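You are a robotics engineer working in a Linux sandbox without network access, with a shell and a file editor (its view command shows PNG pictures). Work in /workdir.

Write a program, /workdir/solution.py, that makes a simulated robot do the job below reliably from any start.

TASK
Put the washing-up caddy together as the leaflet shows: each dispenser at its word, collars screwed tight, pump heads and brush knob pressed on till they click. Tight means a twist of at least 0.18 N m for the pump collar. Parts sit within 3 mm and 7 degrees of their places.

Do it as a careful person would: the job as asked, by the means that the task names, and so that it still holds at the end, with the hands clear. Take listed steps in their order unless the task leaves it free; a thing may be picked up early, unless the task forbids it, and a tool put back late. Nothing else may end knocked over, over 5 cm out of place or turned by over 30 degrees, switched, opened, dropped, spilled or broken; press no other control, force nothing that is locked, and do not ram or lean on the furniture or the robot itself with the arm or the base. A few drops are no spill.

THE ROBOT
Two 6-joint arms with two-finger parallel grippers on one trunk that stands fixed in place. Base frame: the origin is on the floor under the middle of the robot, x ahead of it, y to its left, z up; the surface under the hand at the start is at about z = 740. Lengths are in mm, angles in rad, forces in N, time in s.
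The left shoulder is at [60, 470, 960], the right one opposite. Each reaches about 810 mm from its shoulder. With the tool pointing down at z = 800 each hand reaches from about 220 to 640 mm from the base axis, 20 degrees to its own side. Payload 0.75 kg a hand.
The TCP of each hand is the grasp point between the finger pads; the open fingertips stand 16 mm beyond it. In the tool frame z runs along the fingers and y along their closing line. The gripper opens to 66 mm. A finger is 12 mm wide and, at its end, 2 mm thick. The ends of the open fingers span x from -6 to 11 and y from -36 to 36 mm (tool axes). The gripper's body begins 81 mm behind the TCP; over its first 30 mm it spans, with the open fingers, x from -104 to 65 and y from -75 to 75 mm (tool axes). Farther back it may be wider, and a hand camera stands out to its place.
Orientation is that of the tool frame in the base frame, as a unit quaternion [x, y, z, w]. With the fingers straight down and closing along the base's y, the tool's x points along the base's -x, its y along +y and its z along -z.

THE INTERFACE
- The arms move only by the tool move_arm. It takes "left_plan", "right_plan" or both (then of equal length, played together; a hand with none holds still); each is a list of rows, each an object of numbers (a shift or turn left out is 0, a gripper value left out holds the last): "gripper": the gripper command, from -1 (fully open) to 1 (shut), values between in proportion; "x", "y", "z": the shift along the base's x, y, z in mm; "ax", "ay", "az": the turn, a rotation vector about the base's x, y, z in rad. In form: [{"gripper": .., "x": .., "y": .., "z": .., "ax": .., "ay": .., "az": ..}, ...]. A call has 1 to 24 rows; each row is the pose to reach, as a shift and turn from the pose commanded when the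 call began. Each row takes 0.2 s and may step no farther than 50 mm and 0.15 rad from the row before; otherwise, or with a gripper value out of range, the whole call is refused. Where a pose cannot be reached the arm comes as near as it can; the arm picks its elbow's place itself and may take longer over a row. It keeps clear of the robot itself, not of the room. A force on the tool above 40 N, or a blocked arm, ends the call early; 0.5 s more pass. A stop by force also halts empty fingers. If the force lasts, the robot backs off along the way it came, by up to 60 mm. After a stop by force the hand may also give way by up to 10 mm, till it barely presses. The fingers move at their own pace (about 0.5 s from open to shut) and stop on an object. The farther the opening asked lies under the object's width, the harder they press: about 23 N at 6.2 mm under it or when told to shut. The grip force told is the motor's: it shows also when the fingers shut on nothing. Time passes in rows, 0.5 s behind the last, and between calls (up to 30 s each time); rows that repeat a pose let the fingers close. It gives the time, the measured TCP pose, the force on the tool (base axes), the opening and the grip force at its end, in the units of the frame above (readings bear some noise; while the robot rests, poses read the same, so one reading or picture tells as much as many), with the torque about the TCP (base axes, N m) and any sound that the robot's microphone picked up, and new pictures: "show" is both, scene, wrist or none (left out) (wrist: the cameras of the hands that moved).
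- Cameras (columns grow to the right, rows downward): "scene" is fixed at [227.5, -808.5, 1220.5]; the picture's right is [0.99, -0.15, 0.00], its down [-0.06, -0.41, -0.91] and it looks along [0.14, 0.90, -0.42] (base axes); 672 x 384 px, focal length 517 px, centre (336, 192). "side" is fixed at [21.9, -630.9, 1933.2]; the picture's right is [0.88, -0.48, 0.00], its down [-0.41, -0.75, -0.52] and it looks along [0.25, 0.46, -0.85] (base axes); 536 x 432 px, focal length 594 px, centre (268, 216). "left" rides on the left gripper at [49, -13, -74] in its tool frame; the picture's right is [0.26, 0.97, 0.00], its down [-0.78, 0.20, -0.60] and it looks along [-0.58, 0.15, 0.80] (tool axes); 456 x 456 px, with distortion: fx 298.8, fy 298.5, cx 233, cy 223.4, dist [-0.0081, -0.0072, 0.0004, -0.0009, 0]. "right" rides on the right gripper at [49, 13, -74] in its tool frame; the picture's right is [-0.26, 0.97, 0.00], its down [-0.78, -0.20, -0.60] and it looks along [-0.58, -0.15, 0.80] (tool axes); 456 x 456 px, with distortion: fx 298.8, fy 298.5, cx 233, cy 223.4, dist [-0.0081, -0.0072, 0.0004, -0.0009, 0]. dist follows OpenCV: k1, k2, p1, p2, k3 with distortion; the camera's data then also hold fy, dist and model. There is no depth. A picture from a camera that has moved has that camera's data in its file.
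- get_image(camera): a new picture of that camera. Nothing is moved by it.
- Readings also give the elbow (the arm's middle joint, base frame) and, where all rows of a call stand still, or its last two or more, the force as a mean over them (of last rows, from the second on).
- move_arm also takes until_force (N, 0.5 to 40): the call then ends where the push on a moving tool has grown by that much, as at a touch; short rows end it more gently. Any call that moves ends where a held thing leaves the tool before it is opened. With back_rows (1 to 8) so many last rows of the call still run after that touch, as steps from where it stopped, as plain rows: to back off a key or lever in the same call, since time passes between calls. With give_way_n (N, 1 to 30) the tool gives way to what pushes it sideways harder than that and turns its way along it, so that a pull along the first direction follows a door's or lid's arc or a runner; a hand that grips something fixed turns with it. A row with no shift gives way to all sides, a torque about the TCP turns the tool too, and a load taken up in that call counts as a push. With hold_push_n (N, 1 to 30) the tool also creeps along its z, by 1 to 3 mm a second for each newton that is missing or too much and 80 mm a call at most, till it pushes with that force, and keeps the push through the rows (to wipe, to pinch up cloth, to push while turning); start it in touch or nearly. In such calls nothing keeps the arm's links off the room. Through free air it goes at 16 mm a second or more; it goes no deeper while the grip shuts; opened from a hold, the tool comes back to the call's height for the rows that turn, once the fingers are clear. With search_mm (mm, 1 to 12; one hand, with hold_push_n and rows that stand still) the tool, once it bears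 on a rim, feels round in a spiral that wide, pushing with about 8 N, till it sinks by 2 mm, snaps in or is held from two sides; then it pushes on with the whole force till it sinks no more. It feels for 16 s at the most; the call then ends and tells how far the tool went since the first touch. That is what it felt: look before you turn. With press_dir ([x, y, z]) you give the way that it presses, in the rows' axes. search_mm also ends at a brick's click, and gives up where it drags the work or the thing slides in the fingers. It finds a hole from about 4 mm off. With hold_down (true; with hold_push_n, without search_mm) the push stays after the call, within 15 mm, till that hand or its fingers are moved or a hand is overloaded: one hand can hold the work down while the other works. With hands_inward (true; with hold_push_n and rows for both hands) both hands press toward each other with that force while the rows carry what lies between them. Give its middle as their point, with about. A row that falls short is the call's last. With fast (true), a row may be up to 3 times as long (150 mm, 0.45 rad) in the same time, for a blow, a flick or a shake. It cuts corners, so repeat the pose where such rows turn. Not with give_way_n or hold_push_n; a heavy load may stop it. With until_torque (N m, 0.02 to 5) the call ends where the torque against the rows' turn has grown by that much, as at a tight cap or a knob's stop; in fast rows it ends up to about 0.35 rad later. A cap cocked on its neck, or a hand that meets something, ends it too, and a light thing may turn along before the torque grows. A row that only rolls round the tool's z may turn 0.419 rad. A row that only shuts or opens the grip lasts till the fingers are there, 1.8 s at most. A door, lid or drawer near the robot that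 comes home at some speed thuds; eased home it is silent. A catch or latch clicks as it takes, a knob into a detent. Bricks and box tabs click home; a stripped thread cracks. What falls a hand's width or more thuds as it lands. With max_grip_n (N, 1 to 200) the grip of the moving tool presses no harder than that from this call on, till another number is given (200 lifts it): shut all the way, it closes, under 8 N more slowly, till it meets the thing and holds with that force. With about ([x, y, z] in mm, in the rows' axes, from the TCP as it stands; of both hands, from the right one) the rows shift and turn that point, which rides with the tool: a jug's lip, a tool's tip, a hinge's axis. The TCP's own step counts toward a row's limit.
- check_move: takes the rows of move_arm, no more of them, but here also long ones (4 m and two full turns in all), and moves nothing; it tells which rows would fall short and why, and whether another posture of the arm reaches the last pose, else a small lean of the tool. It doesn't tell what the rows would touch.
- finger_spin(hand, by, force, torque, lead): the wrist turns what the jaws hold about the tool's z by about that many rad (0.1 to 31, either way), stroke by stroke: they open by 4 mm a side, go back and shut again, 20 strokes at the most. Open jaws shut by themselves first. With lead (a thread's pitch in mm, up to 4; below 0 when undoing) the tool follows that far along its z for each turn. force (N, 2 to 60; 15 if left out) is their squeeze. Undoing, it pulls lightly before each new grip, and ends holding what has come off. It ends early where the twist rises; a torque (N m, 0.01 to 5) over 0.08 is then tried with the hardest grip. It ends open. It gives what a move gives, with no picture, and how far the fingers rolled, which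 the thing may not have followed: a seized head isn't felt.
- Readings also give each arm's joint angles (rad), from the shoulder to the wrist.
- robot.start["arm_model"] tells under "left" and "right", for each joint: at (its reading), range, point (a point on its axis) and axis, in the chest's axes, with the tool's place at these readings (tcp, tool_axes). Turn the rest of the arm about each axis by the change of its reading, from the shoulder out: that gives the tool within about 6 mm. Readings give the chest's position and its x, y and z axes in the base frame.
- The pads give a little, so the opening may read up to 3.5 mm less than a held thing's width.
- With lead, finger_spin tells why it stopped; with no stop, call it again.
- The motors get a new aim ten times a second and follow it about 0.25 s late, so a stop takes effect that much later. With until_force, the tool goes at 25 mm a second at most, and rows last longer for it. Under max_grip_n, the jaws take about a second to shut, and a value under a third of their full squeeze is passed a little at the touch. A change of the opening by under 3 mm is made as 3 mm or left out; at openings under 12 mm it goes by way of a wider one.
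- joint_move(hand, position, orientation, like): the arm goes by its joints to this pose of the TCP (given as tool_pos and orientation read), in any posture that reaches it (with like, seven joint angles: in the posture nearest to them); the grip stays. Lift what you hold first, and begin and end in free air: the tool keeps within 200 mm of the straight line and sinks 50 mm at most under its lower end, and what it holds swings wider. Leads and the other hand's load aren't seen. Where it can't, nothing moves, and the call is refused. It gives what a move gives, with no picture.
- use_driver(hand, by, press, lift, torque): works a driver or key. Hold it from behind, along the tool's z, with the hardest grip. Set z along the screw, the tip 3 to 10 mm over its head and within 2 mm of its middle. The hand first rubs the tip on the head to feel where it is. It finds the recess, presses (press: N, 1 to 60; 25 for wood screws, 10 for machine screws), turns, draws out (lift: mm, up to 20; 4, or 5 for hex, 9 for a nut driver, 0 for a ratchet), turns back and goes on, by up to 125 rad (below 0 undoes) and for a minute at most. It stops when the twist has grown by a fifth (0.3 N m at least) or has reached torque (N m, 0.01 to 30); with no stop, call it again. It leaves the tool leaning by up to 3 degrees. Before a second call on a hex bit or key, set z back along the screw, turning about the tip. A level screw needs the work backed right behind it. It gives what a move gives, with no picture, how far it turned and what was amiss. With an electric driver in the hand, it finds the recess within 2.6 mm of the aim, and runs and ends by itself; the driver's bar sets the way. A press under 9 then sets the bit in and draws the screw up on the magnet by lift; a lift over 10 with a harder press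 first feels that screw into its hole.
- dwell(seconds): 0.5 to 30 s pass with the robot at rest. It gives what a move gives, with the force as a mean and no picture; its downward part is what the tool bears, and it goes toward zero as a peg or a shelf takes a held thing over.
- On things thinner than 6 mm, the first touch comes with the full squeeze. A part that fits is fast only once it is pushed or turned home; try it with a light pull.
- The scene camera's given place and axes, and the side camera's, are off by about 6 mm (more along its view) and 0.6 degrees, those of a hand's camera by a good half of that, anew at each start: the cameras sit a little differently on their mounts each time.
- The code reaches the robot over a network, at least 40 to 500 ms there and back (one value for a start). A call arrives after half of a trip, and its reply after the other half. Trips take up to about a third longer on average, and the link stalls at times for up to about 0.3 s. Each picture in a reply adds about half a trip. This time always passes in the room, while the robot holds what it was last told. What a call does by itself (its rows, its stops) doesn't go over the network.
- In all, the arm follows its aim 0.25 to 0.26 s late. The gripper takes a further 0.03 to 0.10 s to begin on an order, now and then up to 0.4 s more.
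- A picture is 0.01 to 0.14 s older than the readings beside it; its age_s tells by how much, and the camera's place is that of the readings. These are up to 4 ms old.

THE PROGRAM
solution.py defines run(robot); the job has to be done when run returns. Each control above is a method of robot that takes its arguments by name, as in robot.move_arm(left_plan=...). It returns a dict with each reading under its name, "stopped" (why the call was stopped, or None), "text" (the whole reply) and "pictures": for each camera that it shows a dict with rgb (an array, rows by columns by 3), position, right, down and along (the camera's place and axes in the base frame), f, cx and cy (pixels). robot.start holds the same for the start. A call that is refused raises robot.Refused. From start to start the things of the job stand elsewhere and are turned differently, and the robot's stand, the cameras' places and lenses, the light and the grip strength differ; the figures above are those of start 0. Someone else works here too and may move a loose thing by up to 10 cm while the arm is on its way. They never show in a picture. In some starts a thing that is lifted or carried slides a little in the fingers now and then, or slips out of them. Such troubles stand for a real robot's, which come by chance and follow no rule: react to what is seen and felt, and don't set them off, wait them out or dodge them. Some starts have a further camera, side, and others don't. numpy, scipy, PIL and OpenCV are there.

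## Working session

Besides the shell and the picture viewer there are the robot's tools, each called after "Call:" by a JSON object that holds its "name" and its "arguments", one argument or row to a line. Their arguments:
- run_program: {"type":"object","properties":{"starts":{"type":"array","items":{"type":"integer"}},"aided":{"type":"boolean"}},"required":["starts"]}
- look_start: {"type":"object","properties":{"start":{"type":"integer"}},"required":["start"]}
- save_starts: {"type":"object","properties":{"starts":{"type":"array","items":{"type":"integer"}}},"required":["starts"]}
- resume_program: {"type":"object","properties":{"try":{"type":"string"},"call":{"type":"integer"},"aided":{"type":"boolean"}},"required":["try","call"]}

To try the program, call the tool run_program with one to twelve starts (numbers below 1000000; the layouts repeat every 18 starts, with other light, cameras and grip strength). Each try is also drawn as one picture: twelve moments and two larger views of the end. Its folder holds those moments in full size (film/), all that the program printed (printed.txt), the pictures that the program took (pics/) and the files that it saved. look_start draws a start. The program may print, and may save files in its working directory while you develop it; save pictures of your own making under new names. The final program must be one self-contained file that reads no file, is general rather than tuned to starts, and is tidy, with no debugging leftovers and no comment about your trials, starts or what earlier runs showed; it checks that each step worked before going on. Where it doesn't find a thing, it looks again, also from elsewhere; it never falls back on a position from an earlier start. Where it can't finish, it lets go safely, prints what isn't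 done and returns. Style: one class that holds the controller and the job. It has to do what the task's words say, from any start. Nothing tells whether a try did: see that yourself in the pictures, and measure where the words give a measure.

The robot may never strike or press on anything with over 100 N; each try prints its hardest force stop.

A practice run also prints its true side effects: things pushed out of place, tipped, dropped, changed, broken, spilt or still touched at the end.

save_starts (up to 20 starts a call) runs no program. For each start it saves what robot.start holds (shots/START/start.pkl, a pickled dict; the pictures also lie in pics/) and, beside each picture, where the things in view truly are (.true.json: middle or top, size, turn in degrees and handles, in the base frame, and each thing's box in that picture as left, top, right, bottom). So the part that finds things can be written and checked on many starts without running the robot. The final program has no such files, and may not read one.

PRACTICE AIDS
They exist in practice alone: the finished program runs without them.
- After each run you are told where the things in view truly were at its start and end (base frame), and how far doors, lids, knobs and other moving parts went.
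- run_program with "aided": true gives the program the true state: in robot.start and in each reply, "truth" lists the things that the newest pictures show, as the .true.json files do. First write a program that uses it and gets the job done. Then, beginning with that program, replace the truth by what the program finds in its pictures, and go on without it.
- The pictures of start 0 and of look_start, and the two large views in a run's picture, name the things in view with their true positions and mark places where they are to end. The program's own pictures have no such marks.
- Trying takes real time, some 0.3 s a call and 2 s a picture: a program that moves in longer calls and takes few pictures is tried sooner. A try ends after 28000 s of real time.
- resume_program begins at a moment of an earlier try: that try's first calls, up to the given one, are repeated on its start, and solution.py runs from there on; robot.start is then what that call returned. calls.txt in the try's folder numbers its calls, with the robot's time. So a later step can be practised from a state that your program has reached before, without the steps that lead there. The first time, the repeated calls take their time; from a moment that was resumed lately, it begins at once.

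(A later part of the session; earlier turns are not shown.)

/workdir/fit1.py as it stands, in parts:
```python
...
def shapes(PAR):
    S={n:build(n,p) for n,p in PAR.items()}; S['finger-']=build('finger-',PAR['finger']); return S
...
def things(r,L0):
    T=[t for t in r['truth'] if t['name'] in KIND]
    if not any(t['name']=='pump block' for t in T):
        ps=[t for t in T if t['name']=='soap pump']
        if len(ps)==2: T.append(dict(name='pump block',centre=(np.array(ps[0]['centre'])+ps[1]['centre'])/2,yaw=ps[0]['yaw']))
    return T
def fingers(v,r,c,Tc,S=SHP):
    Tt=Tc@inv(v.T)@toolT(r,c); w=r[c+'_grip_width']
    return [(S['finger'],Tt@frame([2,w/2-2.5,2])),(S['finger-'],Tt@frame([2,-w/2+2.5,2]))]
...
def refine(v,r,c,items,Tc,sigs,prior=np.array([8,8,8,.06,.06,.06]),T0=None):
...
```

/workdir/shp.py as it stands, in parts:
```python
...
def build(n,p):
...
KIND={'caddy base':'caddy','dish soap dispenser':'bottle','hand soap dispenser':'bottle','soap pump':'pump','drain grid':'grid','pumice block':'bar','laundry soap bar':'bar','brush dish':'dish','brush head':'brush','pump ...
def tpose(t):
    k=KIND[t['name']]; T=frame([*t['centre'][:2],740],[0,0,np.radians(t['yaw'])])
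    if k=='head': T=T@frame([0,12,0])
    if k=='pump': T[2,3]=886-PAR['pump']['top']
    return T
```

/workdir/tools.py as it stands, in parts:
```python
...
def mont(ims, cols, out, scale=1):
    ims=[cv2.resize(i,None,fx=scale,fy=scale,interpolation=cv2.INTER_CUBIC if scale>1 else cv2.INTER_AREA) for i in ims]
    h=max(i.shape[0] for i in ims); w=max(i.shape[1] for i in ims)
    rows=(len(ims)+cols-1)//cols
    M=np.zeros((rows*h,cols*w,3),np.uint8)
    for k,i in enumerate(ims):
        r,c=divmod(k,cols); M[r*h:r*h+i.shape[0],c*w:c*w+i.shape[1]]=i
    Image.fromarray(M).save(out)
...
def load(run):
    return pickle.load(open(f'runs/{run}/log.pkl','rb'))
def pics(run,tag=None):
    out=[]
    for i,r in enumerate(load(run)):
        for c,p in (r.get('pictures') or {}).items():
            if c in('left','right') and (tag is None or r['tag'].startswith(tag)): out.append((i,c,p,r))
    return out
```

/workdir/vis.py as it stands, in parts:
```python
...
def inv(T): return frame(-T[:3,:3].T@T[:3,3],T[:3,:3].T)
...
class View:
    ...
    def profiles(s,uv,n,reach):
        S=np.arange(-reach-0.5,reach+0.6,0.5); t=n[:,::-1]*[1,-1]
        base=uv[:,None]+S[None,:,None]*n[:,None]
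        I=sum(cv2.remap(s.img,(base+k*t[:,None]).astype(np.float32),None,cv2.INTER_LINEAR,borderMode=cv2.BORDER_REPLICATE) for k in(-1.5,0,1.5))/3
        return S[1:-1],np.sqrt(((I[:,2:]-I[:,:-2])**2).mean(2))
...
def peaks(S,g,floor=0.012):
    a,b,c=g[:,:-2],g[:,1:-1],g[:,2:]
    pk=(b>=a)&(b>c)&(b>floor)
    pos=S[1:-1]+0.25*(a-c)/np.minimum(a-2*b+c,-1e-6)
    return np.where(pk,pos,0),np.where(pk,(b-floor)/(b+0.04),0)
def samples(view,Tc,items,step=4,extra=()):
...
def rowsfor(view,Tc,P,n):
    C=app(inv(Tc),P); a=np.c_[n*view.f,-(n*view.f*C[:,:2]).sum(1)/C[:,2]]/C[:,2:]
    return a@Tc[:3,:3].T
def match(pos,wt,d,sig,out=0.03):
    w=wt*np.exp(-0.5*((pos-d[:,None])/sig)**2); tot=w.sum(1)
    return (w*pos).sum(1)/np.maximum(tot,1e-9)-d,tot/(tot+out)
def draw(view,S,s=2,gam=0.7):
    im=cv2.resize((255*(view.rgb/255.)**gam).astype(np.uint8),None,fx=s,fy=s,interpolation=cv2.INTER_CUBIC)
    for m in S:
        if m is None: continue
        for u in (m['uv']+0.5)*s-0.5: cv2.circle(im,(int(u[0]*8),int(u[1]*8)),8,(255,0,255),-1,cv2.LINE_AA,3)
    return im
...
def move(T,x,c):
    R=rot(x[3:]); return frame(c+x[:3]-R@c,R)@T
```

```bash
cd /workdir; cat > fit2.py <<'E'
from fit1 import *
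import shp,copy
RUNS=['005_start7','005_start12','005_start17','005_start8']
PP={run:pics(run) for run in RUNS}
CAM={run:pickle.load(open(f'v/cam_{run}.pkl','rb')) for run in RUNS}
PAR=copy.deepcopy(shp.PAR)
if len(sys.argv)>2:
    old=pickle.load(open('v/par.pkl','rb'))
    for n in PAR:
        for k in PAR[n]:
            if k in old[n] and n+'.'+k not in sys.argv[2]: PAR[n][k]=old[n][k]
keys=[(n,k) for n in PAR for k in PAR[n] if n!='finger']
try: OBJ=pickle.load(open('v/obj.pkl','rb'))
except: OBJ={}
V={(run,k):View(PP[run][k][2]) for run in RUNS for k in CAM[run] if CAM[run][k][1]>0.45 and PP[run][k][3]['tag'][:4]!='fing'}
for sig in eval(sys.argv[1]):
    S=shapes(PAR); dV={}
    for n,k in keys:
        p=dict(PAR[n]); p[k]+=0.01; dV[n,k]=(build(n,p).V-S[n].V)/0.01
    for (run,k) in V:
        for t in things(PP[run][k][3],0): OBJ.setdefault((run,t['name'],tuple(np.round(t['centre'][:2]))),np.zeros(3))
    oi={o:len(keys)+3*j for j,o in enumerate(OBJ)}; N=len(keys)+3*len(OBJ)
    H=np.zeros((N,N)); g=np.zeros(N); tot=[]
    for (run,k),v in V.items():
        i,c,p,r=PP[run][k]; TH=things(r,0); ids=[(run,t['name'],tuple(np.round(t['centre'][:2]))) for t in TH]
        items=[]
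        for t,o in zip(TH,ids):
            T=tpose(t); d=OBJ[o]; T=move(T,np.r_[d[:2],0,0,0,d[2]],T[:3,3])
            if t['name']=='soap pump': T[2,3]=886-PAR['pump']['top']
            items.append((S[KIND[t['name']]],T))
        Tc,q,n_,C=refine(v,r,c,items,CAM[run][k][0],(sig,)); CAM[run][k]=(Tc,q,n_,C); tot.append(q)
        SS=samples(v,Tc,items,4,fingers(v,r,c,Tc)); Js=[];R=[];Ws=[]
        for m,t,o,(sh,T) in zip(SS,TH,ids,items):
            if not m: continue
            a=rowsfor(v,Tc,m['P'],m['n']); J=np.zeros((len(a),N+6)); kind=KIND[t['name']]
            J[:,N:]=-np.c_[a,np.cross(m['P']-Tc[:3,3],a)]
            J[:,oi[o]:oi[o]+3]=np.c_[a[:,:2],np.cross(m['P']-T[:3,3],a)[:,2]]
            al=a@T[:3,:3]; E=sh.E[m['e']]
            for j,(n,kk) in enumerate(keys):
                if n==kind:
                    d=dV[n,kk]; J[:,j]=(al*(d[E[:,0]]*(1-m['t'][:,None])+d[E[:,1]]*m['t'][:,None])).sum(1)
                    if kk=='top': J[:,j]-=al[:,2]
            res,w=match(*peaks(*v.profiles(m['uv'],m['n'],int(2+2.5*sig))),np.zeros(len(a)),sig)
            Js.append(J);R.append(res);Ws.append(w/(6*sig*sig))
        J=np.vstack(Js);R=np.concatenate(R);W=np.concatenate(Ws)
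        u=np.flatnonzero(abs(J).sum(0)>0); J=J[:,u]; h=(J.T*W)@J; b=J.T@(W*R); h[-6:,-6:]+=np.diag(np.array([8,8,8,.06,.06,.06])**-2.)
        K=h[:-6,-6:]@np.linalg.inv(h[-6:,-6:]); u=u[:-6]
        H[np.ix_(u,u)]+=h[:-6,:-6]-K@h[-6:,:-6]; g[u]+=b[:-6]-K@b[-6:]
    H[range(len(keys)),range(len(keys))]+=1
    for o,j in oi.items():
        w=np.array([.3,.3,.005])**-2.; H[range(j,j+3),range(j,j+3)]+=w; g[j:j+3]-=w*OBJ[o]
    x=np.linalg.solve(H,g)*1.3
    for j,(n,k) in enumerate(keys): PAR[n][k]+=x[j]
    for o,j in oi.items(): OBJ[o]=OBJ[o]+x[j:j+3]
    print(sig,len(V),np.mean(tot).round(3),abs(x[:len(keys)]).max().round(2),flush=True)
for n in PAR: print(n,{k:round(float(v),2) for k,v in PAR[n].items()})
pickle.dump(PAR,open('v/par.pkl','wb')); pickle.dump(OBJ,open('v/obj.pkl','wb'))
for run in RUNS: pickle.dump(CAM[run],open(f'v/cam_{run}.pkl','wb'))
E
time python3 fit2.py "(3,3,2.5,2,2,1.5,1.5,1,1,1)"
cat > show2.py <<'E'
from fit1 import *
PAR=pickle.load(open('v/par.pkl','rb')); OBJ=pickle.load(open('v/obj.pkl','rb')); S=shapes(PAR)
def setup(run,k,P=None):
    P=P or pics(run); Tc=pickle.load(open(f'v/cam_{run}.pkl','rb'))[k][0]
    i,c,p,r=P[k]; v=View(p); items=[]; TH=things(r,0)
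    for t in TH:
        T=tpose(t); d=OBJ.get((run,t['name'],tuple(np.round(t['centre'][:2]))),np.zeros(3)); T=move(T,np.r_[d[:2],0,0,0,d[2]],T[:3,3])
        if t['name']=='soap pump': T[2,3]=886-PAR['pump']['top']
        items.append((S[KIND[t['name']]],T))
    return v,Tc,items,TH,r,c
if __name__=='__main__':
    run='005_start7';P=pics(run); ims=[]
    for k in (43,83):
        v,Tc,items,TH,r,c=setup(run,k,P)
        ims.append(draw(v,samples(v,Tc,items,4,fingers(v,r,c,Tc)),4,0.55)[100:1500,450:1400])
    mont(ims,2,'v/a.png')
E
python3 show2.py
```

```text
3 285 0.609 2.05
3 285 0.654 0.97
2.5 285 0.696 0.47
2 285 0.719 0.61
2 285 0.724 0.53
1.5 285 0.725 0.51
1.5 285 0.732 0.47
1 285 0.696 0.95
1 285 0.704 0.46
1 285 0.709 0.45
caddy {'zp': 8.24, 'x1': -107.31, 'x2': -41.48, 'y1': -0.45, 'a1': 28.64, 'w1': 2.34, 'c1': 2.24, 'h1': 30.03, 'x3': 34.18, 'y3': -0.05, 'a3': 37.22, 'b3': 40.99, 'w3': 2.54, 'x4': 105.86, 'y4': -0.34, 'r4': 32.12, 'i4': 28.91, 'h4': 14.79}
bottle {'h': 90.45, 'ro': 11.84, 'ri': 7.96, 'bv': 3.13}
pump {'rs': 5.73, 'top': 32.45, 'fl': -1.32, 'rf': 11.37, 'rb': 7.59, 'lb': 38.36, 'rt': 5.02, 'ch': 0.74}
collar {'r': 15.38, 'ri': 6.03, 'ch': 0.17}
head {'r': 10.19, 'w': 3.57, 'z0': 13.88, 'z1': 18.66, 'ch': 1.6}
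grid {'bw': 2.61, 'bh': 5.27, 'dw': 1.93, 'dl': 35.43, 'dh': 41.9, 'hw': 4.89, 'hl': 13.81, 'h0': 40.93}
bar {'bv': 2.28}
dish {'ri': 22.67, 'ci': 0.16, 'co': -0.01, 'fl': 6.74}
brush {'rb': 20.57, 'z0': 20.98, 'z1': 34.46, 'ch': -0.03, 'rp': 4.71, 'cp': -0.01}
knob {'r0': 11.43, 'z0': 14.07, 'z1': 15.34, 'z2': 26.41, 'rt': 11.03, 'r1': 13.9}
block {'d': -0.24}
finger {'x0': -3.0, 'x1': 7.0, 't0': 1.5, 'xa': -13.0, 'xb': 20.0, 't1': 16.0, 'zk': -38.0, 'xc': 30.0, 'zb': -52.0, 't2': 22.0, 'xd': -19.0}
real	1m47.568s
user	3m28.527s
sys	0m1.852s
```

View /workdir/v/a.png

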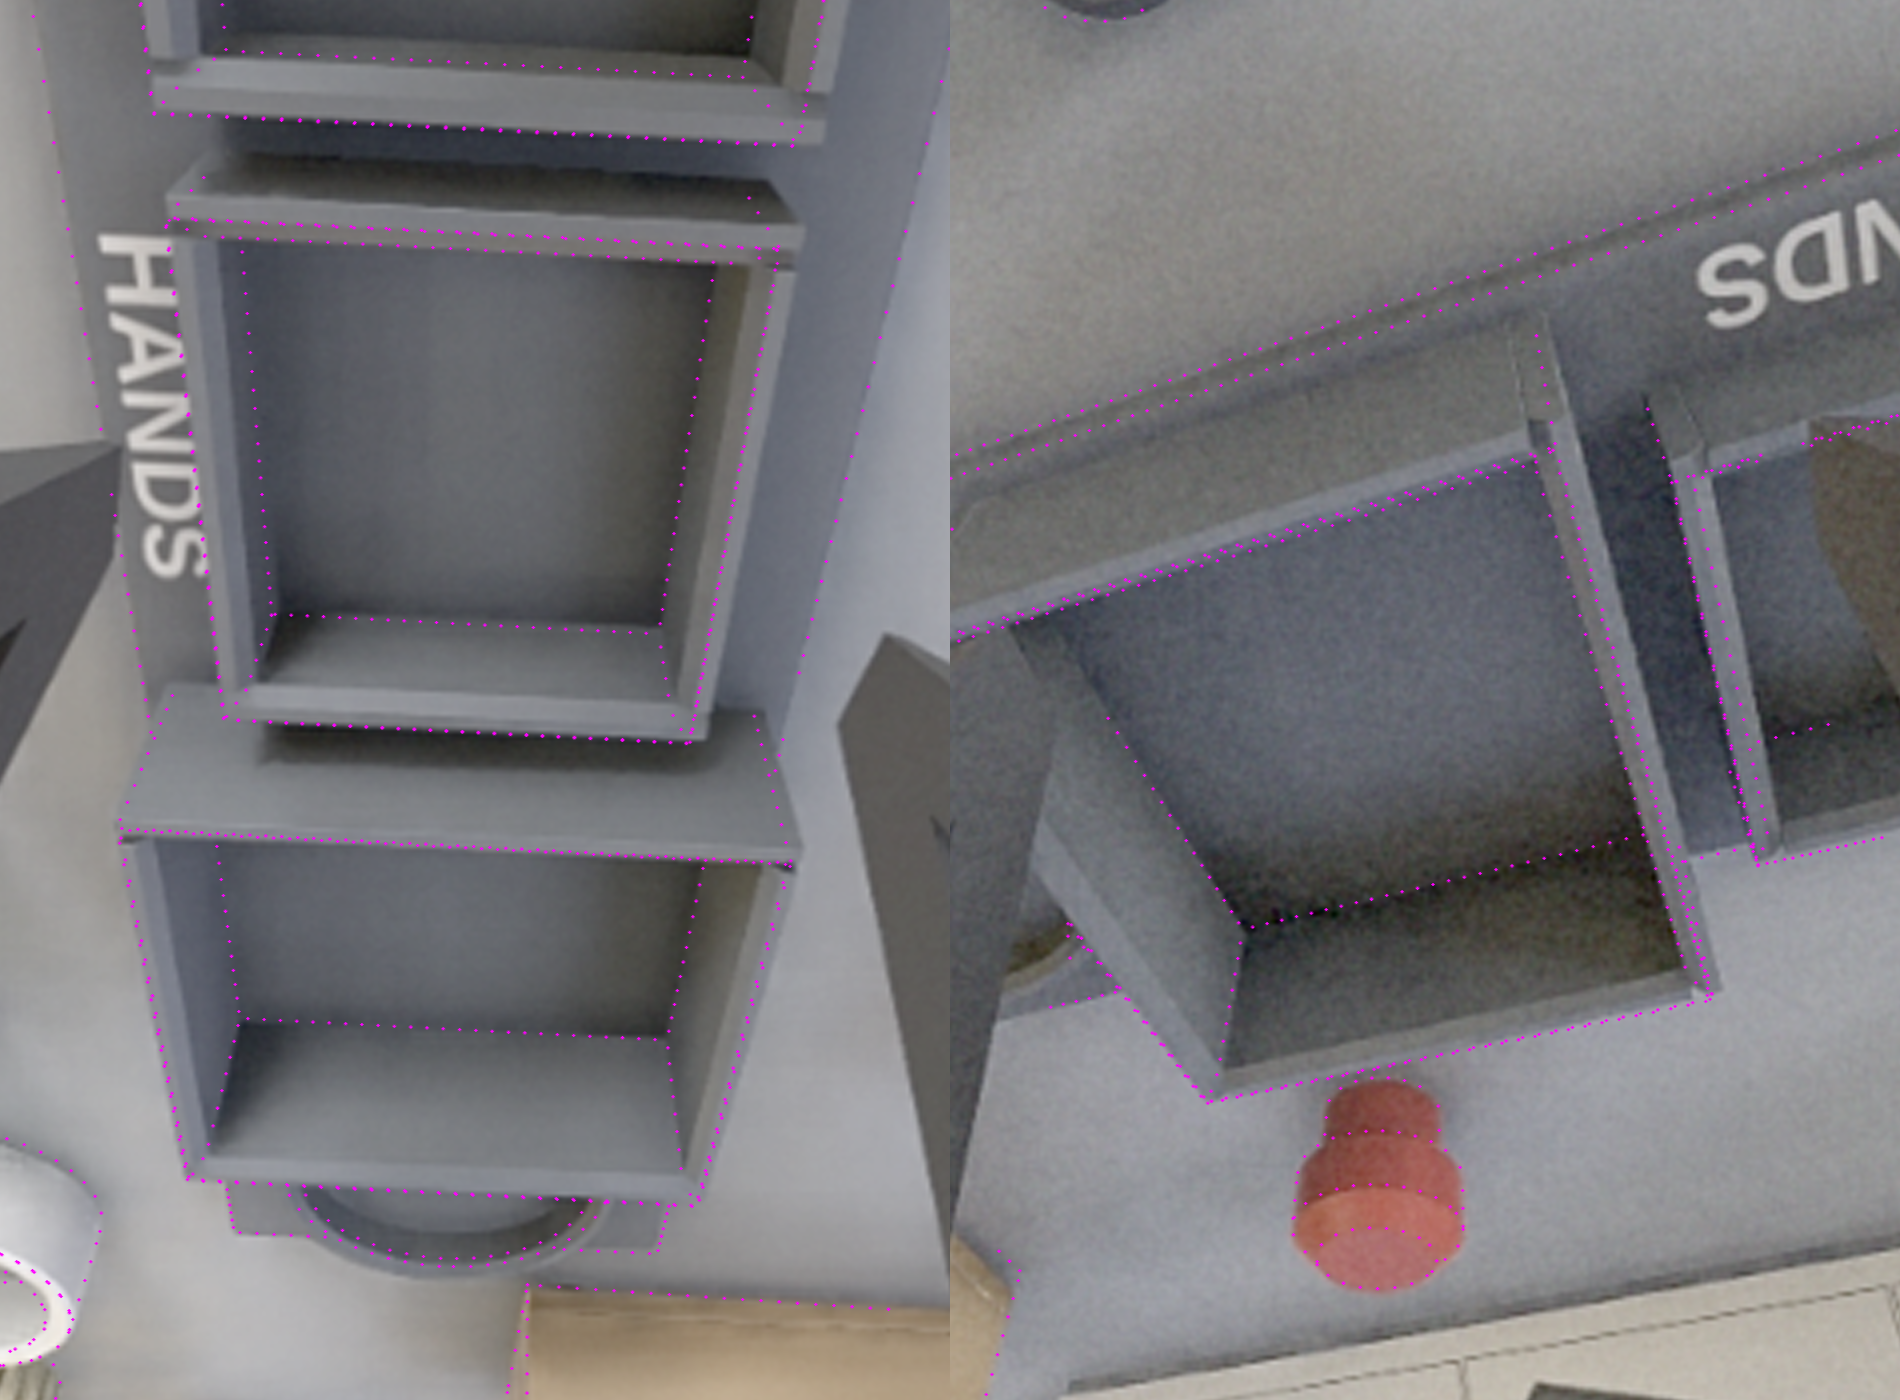

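```bash
cd /workdir && ls -la && wc -l *.py && cat xlib.py && cat tools.py
```

```text
total 92
drwxr-xr-x  7 agent agent 4096 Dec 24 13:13 .
drwxr-xr-x 22 root  root  4096 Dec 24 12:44 ..
-rw-r--r--  1 agent agent  655 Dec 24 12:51 e1.py
-rw-r--r--  1 agent agent  874 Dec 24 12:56 e2.py
-rw-r--r--  1 agent agent 2370 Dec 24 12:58 e3.py
-rw-r--r--  1 agent agent 2480 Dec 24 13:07 fit1.py
-rw-r--r--  1 agent agent 3292 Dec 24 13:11 fit2.py
-rw-r--r--  1 agent agent 1447 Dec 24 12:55 kin.py
-rwxr-xr-x  1 agent agent   41 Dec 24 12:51 mk.sh
drwxr-xr-x  2 agent agent 4096 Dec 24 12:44 pics
drwxr-xr-x 11 agent agent 4096 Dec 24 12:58 runs
drwxr-xr-x 20 agent agent 4096 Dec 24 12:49 shots
-rw-r--r--  1 agent agent  808 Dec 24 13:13 show2.py
-rw-r--r--  1 agent agent 3306 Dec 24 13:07 shp.py
-rw-r--r--  1 agent agent 6006 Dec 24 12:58 solution.py
drwxr-xr-x  3 agent agent 4096 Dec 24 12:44 start0
-rw-r--r--  1 agent agent  643 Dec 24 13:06 t1.py
-rw-r--r--  1 agent agent 1558 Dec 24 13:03 tools.py
drwxr-xr-x  2 agent agent 4096 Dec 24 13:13 v
-rw-r--r--  1 agent agent 7005 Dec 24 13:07 vis.py
-rw-r--r--  1 agent agent 3636 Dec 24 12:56 xlib.py
   16 e1.py
   20 e2.py
   45 e3.py
   46 fit1.py
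   58 fit2.py
   30 kin.py
   16 show2.py
   42 shp.py
  112 solution.py
   12 t1.py
   36 tools.py
  128 vis.py
   67 xlib.py
  628 total
import numpy as np, pickle, time
from scipy.spatial.transform import Rotation as Rot
def rv(v): return Rot.from_rotvec(v).as_matrix()
def vr(R): return Rot.from_matrix(R).as_rotvec()
def Rz(a): c,s=np.cos(a),np.sin(a); return np.array([[c,-s,0],[s,c,0],[0,0,1]])
def Ry(a): c,s=np.cos(a),np.sin(a); return np.array([[c,0,s],[0,1,0],[-s,0,c]])
def Rx(a): c,s=np.cos(a),np.sin(a); return np.array([[1,0,0],[0,c,-s],[0,s,c]])
DOWN=np.array([[-1.,0,0],[0,1,0],[0,0,-1]])
IDX=[0,1,3,4,5,6]
SH={'left':np.array([60,470,960.]),'right':np.array([60,-470,960.])}
SG={'left':-1,'right':1}
CAMT={'left':np.array([49,-13,-74.]),'right':np.array([49,13,-74.])}
def fk(h,q,jac=False):
    s=SG[h]
    R1=Rz(s*q[0]); R2=R1@Ry(q[1]); e=SH[h]+R2@[59.55,0,300]; R3=R2@Ry(q[2]); w=e+R3@[0,0,300]
    R4=R3@Rz(s*q[3]); R5=R4@Ry(q[4]); R=R5@Rz(s*q[5]); p=w+R[:,2]*199.8
    if not jac: return p,R
    A=np.array([[0,0,s],R1[:,1],R1[:,1],s*R3[:,2],R4[:,1],s*R[:,2]]); P=np.array([SH[h],SH[h],e,w,w,w])
    return p,R,np.vstack([np.cross(A,p-P).T,A.T])
def ik(h,p,R):
    s=SG[h]; w=p-R[:,2]*199.8-SH[h]
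    a=np.arctan2(w[1],w[0]); r=np.hypot(w[0],w[1]); d=np.linalg.norm(w); L=np.hypot(59.55,300); off=np.arctan2(59.55,300)
    c=(d*d-L*L-9e4)/(2*L*300)
    if abs(c)>1: return None
    b=np.arccos(c); q2=np.arctan2(r,w[2])-np.arctan2(300*np.sin(b),L+300*np.cos(b))-off; q3=b+off
    M=(Rz(a)@Ry(q2+q3)).T@R
    q4=np.arctan2(M[1,2],M[0,2]); q5=np.arccos(M[2,2]); q6=np.arctan2(M[2,1],-M[2,0])
    return np.array([s*a,q2,q3,s*q4,q5,s*q6])
class X:
    def __init__(s,robot):
        s.r=robot; s.last=robot.start; s.log=[]
        s.cmd={h:s.q(h) for h in('left','right')}
        s.rec('start',robot.start)
    def q(s,h): return np.array(s.last[h+'_joint angles'])[IDX]
    def pose(s,h):
        return np.array(s.last[h+'_tool_pos']),Rot.from_quat(s.last[h+'_orientation']).as_matrix()
    def rec(s,tag,r):
        s.last=r; d=dict(r); d['tag']=tag; d['cmd']=dict(s.cmd); d['wall']=time.time(); s.log.append(d)
    def goq(s,h,q,grip=None,step=40,hold=0,tag='',n=None,**kw):
        q0=s.cmd[h]; p0,R0=fk(h,q0)
        if n is None:
            P=[fk(h,q0+(q-q0)*t) for t in np.linspace(0,1,21)]
            n=int(max(1,np.ceil(20*max(np.linalg.norm(a[0]-b[0]) for a,b in zip(P,P[1:]))/step),np.ceil(20*max(np.linalg.norm(vr(a[1]@b[1].T)) for a,b in zip(P,P[1:]))/0.14)))
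        if n+hold>24:
            s.goq(h,(q0+q)/2,grip,step)
            return s.goq(h,q,grip,step,hold,tag,**kw)
        rows=[]
        for i in list(range(1,n+1))+[n]*hold:
            p,R=fk(h,q0+(q-q0)*i/n)
            a=p-p0; b=vr(R@R0.T)
            row=dict(x=a[0],y=a[1],z=a[2],ax=b[0],ay=b[1],az=b[2])
            row={k:float(v) for k,v in row.items()}
            if grip is not None: row['gripper']=grip
            rows.append(row)
        r=s.r.move_arm(**{h+'_plan':rows},**kw)
        s.cmd[h]=np.array(q); s.rec(tag,r); s.show(h,tag)
        return r
    def show(s,h,tag):
        r=s.last; q=s.cmd[h]
        p,R,J=fk(h,s.q(h),True); tau=J.T@np.r_[np.array(r[h+'_force'])/1000,r[h+'_wrist_torque']]
        np.set_printoptions(suppress=True,linewidth=250)
        print(f"{tag:10s}",h[0],r['clock'],'dq',((q-s.q(h))*1000).round(),'tau',tau.round(2),'perr',(s.pose(h)[0]-fk(h,q)[0]).round(1),'w',r[h+'_grip_width'],r[h+'_grip_force'],r['stopped'] or '',[k+str(r[k]) for k in r if 'reach' in k or 'sound' in k] or '')
    def go(s,h,p,R,**kw):
        q=ik(h,np.array(p,float),R)
        if q is None or q[2]<0.35 or abs(q[5])>3.0: print('unreachable',h,p); return None
        return s.goq(h,q,**kw)
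    def save(s): pickle.dump(s.log,open('log.pkl','wb'))
import numpy as np, cv2, json, pickle, glob, os
from PIL import Image
def mont(ims, cols, out, scale=1):
    ims=[cv2.resize(i,None,fx=scale,fy=scale,interpolation=cv2.INTER_CUBIC if scale>1 else cv2.INTER_AREA) for i in ims]
    h=max(i.shape[0] for i in ims); w=max(i.shape[1] for i in ims)
    rows=(len(ims)+cols-1)//cols
    M=np.zeros((rows*h,cols*w,3),np.uint8)
    for k,i in enumerate(ims):
        r,c=divmod(k,cols); M[r*h:r*h+i.shape[0],c*w:c*w+i.shape[1]]=i
    Image.fromarray(M).save(out)
def rd(p): return np.array(Image.open(p).convert('RGB'))
def truth(s):
    T={}
    for p in glob.glob(f'shots/{s}/pics/000_*.true.json'):
        for t in json.load(open(p))['things']:
            T.setdefault((t['name'],tuple(t['centre'])),t)
    return [T[k] for k in sorted(T)]
def ray(c,u,v):
    d=np.array(c['right'])*(u-c['cx'])/c['f']+np.array(c['down'])*(v-c['cy'])/c['f']+np.array(c['along'])
    return np.array(c['position']),d/np.linalg.norm(d)
def tri(rs):
    A=np.zeros((3,3));b=np.zeros(3)
    for o,d in rs:
        M=np.eye(3)-np.outer(d,d);A+=M;b+=M@o
    return np.linalg.solve(A,b)
def onz(c,u,v,z):
    o,d=ray(c,u,v); return o+d*(z-o[2])/d[2]
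def start(s): return pickle.load(open(f'shots/{s}/start.pkl','rb'))
def load(run):
    return pickle.load(open(f'runs/{run}/log.pkl','rb'))
def pics(run,tag=None):
    out=[]
    for i,r in enumerate(load(run)):
        for c,p in (r.get('pictures') or {}).items():
            if c in('left','right') and (tag is None or r['tag'].startswith(tag)): out.append((i,c,p,r))
    return out
```

```bash
cd /workdir && cat vis.py && cat shp.py
```

```text
import numpy as np, cv2
from scipy.spatial.transform import Rotation
def rot(v): return cv2.Rodrigues(np.array(v,float))[0]
def rotvec(R): return Rotation.from_matrix(R[:3,:3]).as_rotvec()
def frame(p=(0,0,0),r=(0,0,0)):
    T=np.eye(4); T[:3,3]=p; T[:3,:3]=r if np.ndim(r)==2 else rot(r); return T
def inv(T): return frame(-T[:3,:3].T@T[:3,3],T[:3,:3].T)
def app(T,P): return np.asarray(P)@T[:3,:3].T+T[:3,3]
def unit(v): return v/np.maximum(np.linalg.norm(v,axis=-1,keepdims=True),1e-9)
def lathe(profile,at=(0,0),n=32):
    a=np.arange(n)*2*np.pi/n; k=1+(np.pi/n)**2/3
    return np.array([np.c_[at[0]+k*r*np.cos(a),at[1]+k*r*np.sin(a),np.full(n,z)] for r,z in profile])
def prism(profile,at=(0,0),bevel=0):
    rings=[]
    for a,b,z in profile:
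        c=min(bevel,a,b)
        q=[(a,b-c),(a-c,b),(c-a,b),(-a,b-c)] if bevel else [(a,b),(-a,b)]
        q=np.array(q+[(-x,-y) for x,y in q])+at
        rings.append(np.c_[q,np.full(len(q),z)])
    return np.array(rings)
def box(a,b,z0,z1,at=(0,0),bevel=0):
    c=bevel
    mid=[(a-c,b-c,z0),(a,b,z0+c),(a,b,z1-c),(a-c,b-c,z1)] if c else [(a,b,z0),(a,b,z1)]
    return prism([(0,0,z0)]+mid+[(0,0,z1)],at,c)
class Shape:
    def __init__(s,lofts,crease=25):
        V,F,E,EF,L,H=[],[],[],[],[],[]; nv=nf=0
        for li,l in enumerate(lofts):
            m,n=l.shape[:2]
            i,j=np.mgrid[:m-1,:n]; k=(j+1)%n
            V.append(l.reshape(-1,3)); F.append(nv+np.stack([i*n+j,i*n+k,i*n+n+k,i*n+n+j],-1).reshape(-1,4))
            E+=[nv+np.stack([i*n+k,i*n+n+k],-1).reshape(-1,2),nv+np.stack([i*n+j,i*n+k],-1)[1:].reshape(-1,2)]
            EF+=[nf+np.stack([i*n+j,i*n+k],-1).reshape(-1,2),nf+np.stack([i*n+j,i*n-n+j],-1)[1:].reshape(-1,2)]
            L.append(np.full((m-1)*n,li)); nv+=m*n; nf+=(m-1)*n
        s.V,s.F,E,EF,s.L=map(np.concatenate,(V,F,E,EF,L))
        Q=s.V[s.F]; N=np.cross(Q[:,2]-Q[:,0],Q[:,3]-Q[:,1]); s.area=np.linalg.norm(N,axis=1)/2; s.N=unit(N); s.Q=Q
        s.C=Q.mean(1); s.D=(s.N*s.C).sum(1)
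        cos=(s.N[EF[:,0]]*s.N[EF[:,1]]).sum(1)
        keep=(cos<0.9999)&(s.area[EF].min(1)>1e-6)&(np.linalg.norm(s.V[E[:,0]]-s.V[E[:,1]],axis=1)>1e-3)
        s.E,s.EF=E[keep],EF[keep]; s.sharp=cos[keep]<np.cos(np.radians(crease))
        s.mid=(s.V.min(0)+s.V.max(0))/2; s.radius=np.linalg.norm(s.V-s.mid,axis=1).max()
    def outline(s,eye,step):
        front=(s.N@eye>s.D)[s.EF].sum(1)
        e=np.flatnonzero((front==1)|((front==2)&s.sharp))
        A,B=s.V[s.E[e,0]],s.V[s.E[e,1]]
        ray=(A+B)/2-eye
        ln=np.linalg.norm(np.cross(B-A,ray),axis=1)/(ray*ray).sum(1)
        cum=np.cumsum(ln)
        if not len(e): return np.zeros((0,3)),np.zeros((0,3)),e,np.zeros(0),e
        at=np.arange(step/2,cum[-1],step); k=np.searchsorted(cum,at); t=1-(cum[k]-at)/ln[k]
        return A[k]+(B-A)[k]*t[:,None],unit(B-A)[k],e[k],t,front[e[k]]==1
    def hides(s,eye,P,depth=0.3):
        out=np.zeros(len(P),bool); d=P-eye; m=s.mid-eye
        near=np.flatnonzero(np.linalg.norm(np.cross(unit(d),m),axis=1)<s.radius)
        f=np.flatnonzero((s.N@eye>s.D)&(s.area>1e-6))
        if len(near) and len(f):
            Q=s.Q[f]-eye; side=np.cross(Q,np.roll(Q,-1,1)).astype(np.float32); d=d[near].astype(np.float32)
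            inside=(P[near]@s.N[f].T<s.D[f]-depth)
            for k in range(4): inside&=d@side[:,k].T<=1e-3
            out[near]=inside.any(1)
        return out
class View:
    def __init__(s,p):
        s.rgb=p['rgb']; s.T=frame(p['position'],Rotation.from_matrix(np.c_[p['right'],p['down'],p['along']]).as_matrix())
        s.f=np.array([p['f'],p.get('fy',p['f'])]); s.c=np.array([p['cx'],p['cy']])-PIX; s.dist=np.array(p.get('dist',np.zeros(5)))
        s.img=cv2.GaussianBlur(np.log(s.rgb.astype(np.float32)+30),(0,0),0.7)
    def project(s,P):
        z=np.maximum(P[...,2],1); x,y=P[...,0]/z,P[...,1]/z; r=np.minimum(x*x+y*y,2); k1,k2,p1,p2,k3=s.dist
        g=1+r*(k1+r*(k2+r*k3))
        return np.stack([x*g+2*p1*x*y+p2*(r+2*x*x),y*g+p1*(r+2*y*y)+2*p2*x*y],-1)*s.f+s.c
    def inside(s,uv,m=3):
        h,w=s.rgb.shape[:2]; return (uv[...,0]>m)&(uv[...,0]<w-1-m)&(uv[...,1]>m)&(uv[...,1]<h-1-m)
    def profiles(s,uv,n,reach):
        S=np.arange(-reach-0.5,reach+0.6,0.5); t=n[:,::-1]*[1,-1]
        base=uv[:,None]+S[None,:,None]*n[:,None]
        I=sum(cv2.remap(s.img,(base+k*t[:,None]).astype(np.float32),None,cv2.INTER_LINEAR,borderMode=cv2.BORDER_REPLICATE) for k in(-1.5,0,1.5))/3
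        return S[1:-1],np.sqrt(((I[:,2:]-I[:,:-2])**2).mean(2))
PIX=0.5
def peaks(S,g,floor=0.012):
    a,b,c=g[:,:-2],g[:,1:-1],g[:,2:]
    pk=(b>=a)&(b>c)&(b>floor)
    pos=S[1:-1]+0.25*(a-c)/np.minimum(a-2*b+c,-1e-6)
    return np.where(pk,pos,0),np.where(pk,(b-floor)/(b+0.04),0)
def samples(view,Tc,items,step=4,extra=()):
    out=[]; eyes=[(sh,inv(T),app(inv(T),Tc[:3,3])) for sh,T in list(items)+list(extra)]
    W=inv(Tc)
    for (sh,T),(_,_,eye) in zip(items,eyes):
        c=app(W@T,sh.mid)
        if c[2]+sh.radius<0 or np.hypot(c[0],c[1])-1.5*sh.radius>1.1*c[2]: out.append(None); continue
        P,D,e,t,sil=sh.outline(eye,step/view.f[0])
        P,D=app(T,P),D@T[:3,:3].T; C=app(W,P); uv=view.project(C)
        ok=np.flatnonzero(view.inside(uv)&(C[:,2]>10)&((P[:,2]>738)|(Tc[2,3]<100)))
        for s2,Ti,ey in eyes:
            if len(ok): ok=ok[~s2.hides(ey,app(Ti,P[ok]))]
        if not len(ok): out.append(None); continue
        P,D,C,uv=P[ok],D[ok],C[ok],uv[ok]
        n=unit(view.project(app(W,P+0.1*D))-uv)[:,::-1]*[1,-1]
        out.append(dict(P=P,uv=uv,n=n,e=e[ok],t=t[ok],sil=sil[ok]))
    return out
def rowsfor(view,Tc,P,n):
    C=app(inv(Tc),P); a=np.c_[n*view.f,-(n*view.f*C[:,:2]).sum(1)/C[:,2]]/C[:,2:]
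    return a@Tc[:3,:3].T
def match(pos,wt,d,sig,out=0.03):
    w=wt*np.exp(-0.5*((pos-d[:,None])/sig)**2); tot=w.sum(1)
    return (w*pos).sum(1)/np.maximum(tot,1e-9)-d,tot/(tot+out)
def draw(view,S,s=2,gam=0.7):
    im=cv2.resize((255*(view.rgb/255.)**gam).astype(np.uint8),None,fx=s,fy=s,interpolation=cv2.INTER_CUBIC)
    for m in S:
        if m is None: continue
        for u in (m['uv']+0.5)*s-0.5: cv2.circle(im,(int(u[0]*8),int(u[1]*8)),8,(255,0,255),-1,cv2.LINE_AA,3)
    return im
def ridges(view,blur):
    gx=cv2.Sobel(view.img,-1,1,0)/8; gy=cv2.Sobel(view.img,-1,0,1)/8; out=[]
    for k in range(8):
        c,s=np.cos(k*np.pi/8),np.sin(k*np.pi/8)
        g=np.sqrt(((c*gx+s*gy)**2).mean(2)); x=np.sqrt(((c*gy-s*gx)**2).mean(2))
        e=np.maximum(g-1.5*x-0.008,0); e=e/(e+0.025)
        out.append(cv2.GaussianBlur(e,(0,0),blur)-cv2.blur(e,(25,25)))
    return np.array(out)
def shiftscore(M,uv,n,R):
    Mp=np.pad(M,((0,0),(R,R),(R,R))); W=np.lib.stride_tricks.sliding_window_view(Mp,(2*R+1,2*R+1),(1,2))
    o=np.round(np.arctan2(n[:,1],n[:,0])/(np.pi/8)).astype(int)%8; u=np.round(uv).astype(int)
    return W[o,u[:,1],u[:,0]].sum(0)
def tw(x): return frame(x[:3],x[3:])
def about(c):
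    A=np.eye(6); A[:3,3:]=np.array([[0,-c[2],c[1]],[c[2],0,-c[0]],[-c[1],c[0],0]]); return A
def move(T,x,c):
    R=rot(x[3:]); return frame(c+x[:3]-R@c,R)@T
from vis import *
def well(a,b,wall,ch,z0,z1,at):
    return prism([(a,b,z0),(a,b,z1),(a-wall+ch,b-wall+ch,z1),(a-wall,b-wall,z1-ch*1.5),(a-wall,b-wall,z0),(0,0,z0)],at)
PAR=dict(
caddy=dict(zp=5,x1=-106,x2=-40,y1=2,a1=29.5,w1=3.5,c1=1.5,h1=28,x3=34,y3=0,a3=37,b3=41,w3=3.5,x4=106,y4=0,r4=32.5,i4=29,h4=12),
bottle=dict(h=90,ro=12,ri=8.5,bv=1.7),
pump=dict(rs=6,top=33,fl=2,rf=11.5,rb=7.5,lb=35,rt=2.5,ch=1),
collar=dict(r=15.7,ri=6.5,ch=1),
head=dict(r=10.5,w=3.5,z0=12,z1=18,ch=1),
grid=dict(bw=2.5,bh=5,dw=2,dl=34,dh=42,hw=5,hl=14,h0=40),
bar=dict(bv=1.5),
dish=dict(ri=23,ci=1.5,co=1,fl=4),
brush=dict(rb=20,z0=20,z1=36,ch=2,rp=5,cp=1),
knob=dict(r0=10.5,z0=14,z1=16,z2=26,rt=11,r1=13),
block=dict(d=0),
finger=dict(x0=-3,x1=7,t0=1.5,xa=-13,xb=20,t1=16,zk=-38,xc=30,zb=-52,t2=22,xd=-19),
)
def build(n,p):
    g=type('P',(),p)
    if n=='caddy':
        return Shape([box(140,46,0,g.zp),well(g.a1,g.a1,g.w1,g.c1,g.zp,g.h1,(g.x1,g.y1)),well(g.a1,g.a1,g.w1,g.c1,g.zp,g.h1,(g.x2,g.y1)),well(g.a3,g.b3,g.w3,g.c1,g.zp,40,(g.x3,g.y3)),lathe([(g.r4,g.zp),(g.r4,g.h4),(g.i4,g.h4),(g.i4,g.zp)],(g.x4,g.y4))],40)
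    if n=='bottle': return Shape([box(25,25,0,g.h,bevel=g.bv),lathe([(g.ro,g.h),(g.ro,108),(g.ri,108),(g.ri,g.h+0.1)])],62)
    if n=='pump': return Shape([lathe([(0,g.top-135),(g.rt,g.top-135),(g.rt,-g.lb),(g.rb,-g.lb),(g.rb,0),(g.rf,0),(g.rf,g.fl),(g.rs,g.fl)],n=24),lathe([(g.rs+0.01,g.fl-1),(g.rs+0.01,g.top-g.ch),(g.rs-g.ch,g.top),(0,g.top)],n=24)],50)
    if n=='collar': return Shape([lathe([(0,0),(g.r,0),(g.r,17-g.ch),(g.r-g.ch,17),(g.ri,17),(g.ri,15)])],40)
    if n=='head': return Shape([lathe([(0,0),(g.r,0),(g.r,20-g.ch),(g.r-g.ch,20),(0,20)],n=24),box(g.w,13,g.z0,g.z1,(0,-21.5),bevel=0.8)],62)
    if n=='grid': return Shape([box(33,g.bw,0,g.bh,(0,y)) for y in np.linspace(g.bw-37,37-g.bw,8)]+[box(g.dw,g.dl,g.bh-0.5,g.dh),box(g.hw,g.hl,g.h0,56,bevel=1.2)],62)
    if n=='bar': return Shape([box(12.5,35,0,54,bevel=g.bv)],62)
    if n=='dish': return Shape([lathe([(0,0),(28,0),(28,24-g.co),(28-g.co,24),(g.ri+g.ci,24),(g.ri,24-g.ci),(g.ri,g.fl),(0,g.fl)])],40)
    if n=='brush': return Shape([lathe([(0,0),(g.rb,0),(g.rb,g.z0),(22,g.z0),(22,g.z1-g.ch),(22-g.ch,g.z1),(g.rp,g.z1),(g.rp,48-g.cp),(g.rp-g.cp,48),(0,48)])],40)
    if n=='knob': return Shape([lathe([(0,0),(g.r0,0),(g.r0,g.z0),(g.r1,g.z0),(16,g.z1),(16,g.z2),(g.rt,32),(0,32)])],30)
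    if n=='block': return Shape([box(28+g.d,60+g.d,0,72)])
    if n.startswith('finger'):
        R=[(0,0,0,-80),(g.xd,22,g.t2,-80),(g.xd,g.xc,g.t2,-60),(g.xa+(g.xa-g.x0)/(g.zk-16)*(g.zb-g.zk),g.xc,g.t2,g.zb),(g.xa,g.xb,g.t1,g.zk),(g.x0,g.x1,g.t0,16),(2,2,0,16)]
        l=np.array([[(b,t,z),(a,t,z),(a,0,z),(b,0,z)] for a,b,t,z in R],float); l[0,:,1]=l[-1,:,1]=0.5
        if n=='finger-': l=l[:,::-1]*[1,-1,1]
        return Shape([l],181)
KIND={'caddy base':'caddy','dish soap dispenser':'bottle','hand soap dispenser':'bottle','soap pump':'pump','drain grid':'grid','pumice block':'bar','laundry soap bar':'bar','brush dish':'dish','brush head':'brush','pump collar':'collar','pump head':'head','brush knob':'knob','pump block':'block'}
def tpose(t):
    k=KIND[t['name']]; T=frame([*t['centre'][:2],740],[0,0,np.radians(t['yaw'])])
    if k=='head': T=T@frame([0,12,0])
    if k=='pump': T[2,3]=886-PAR['pump']['top']
    return T
```

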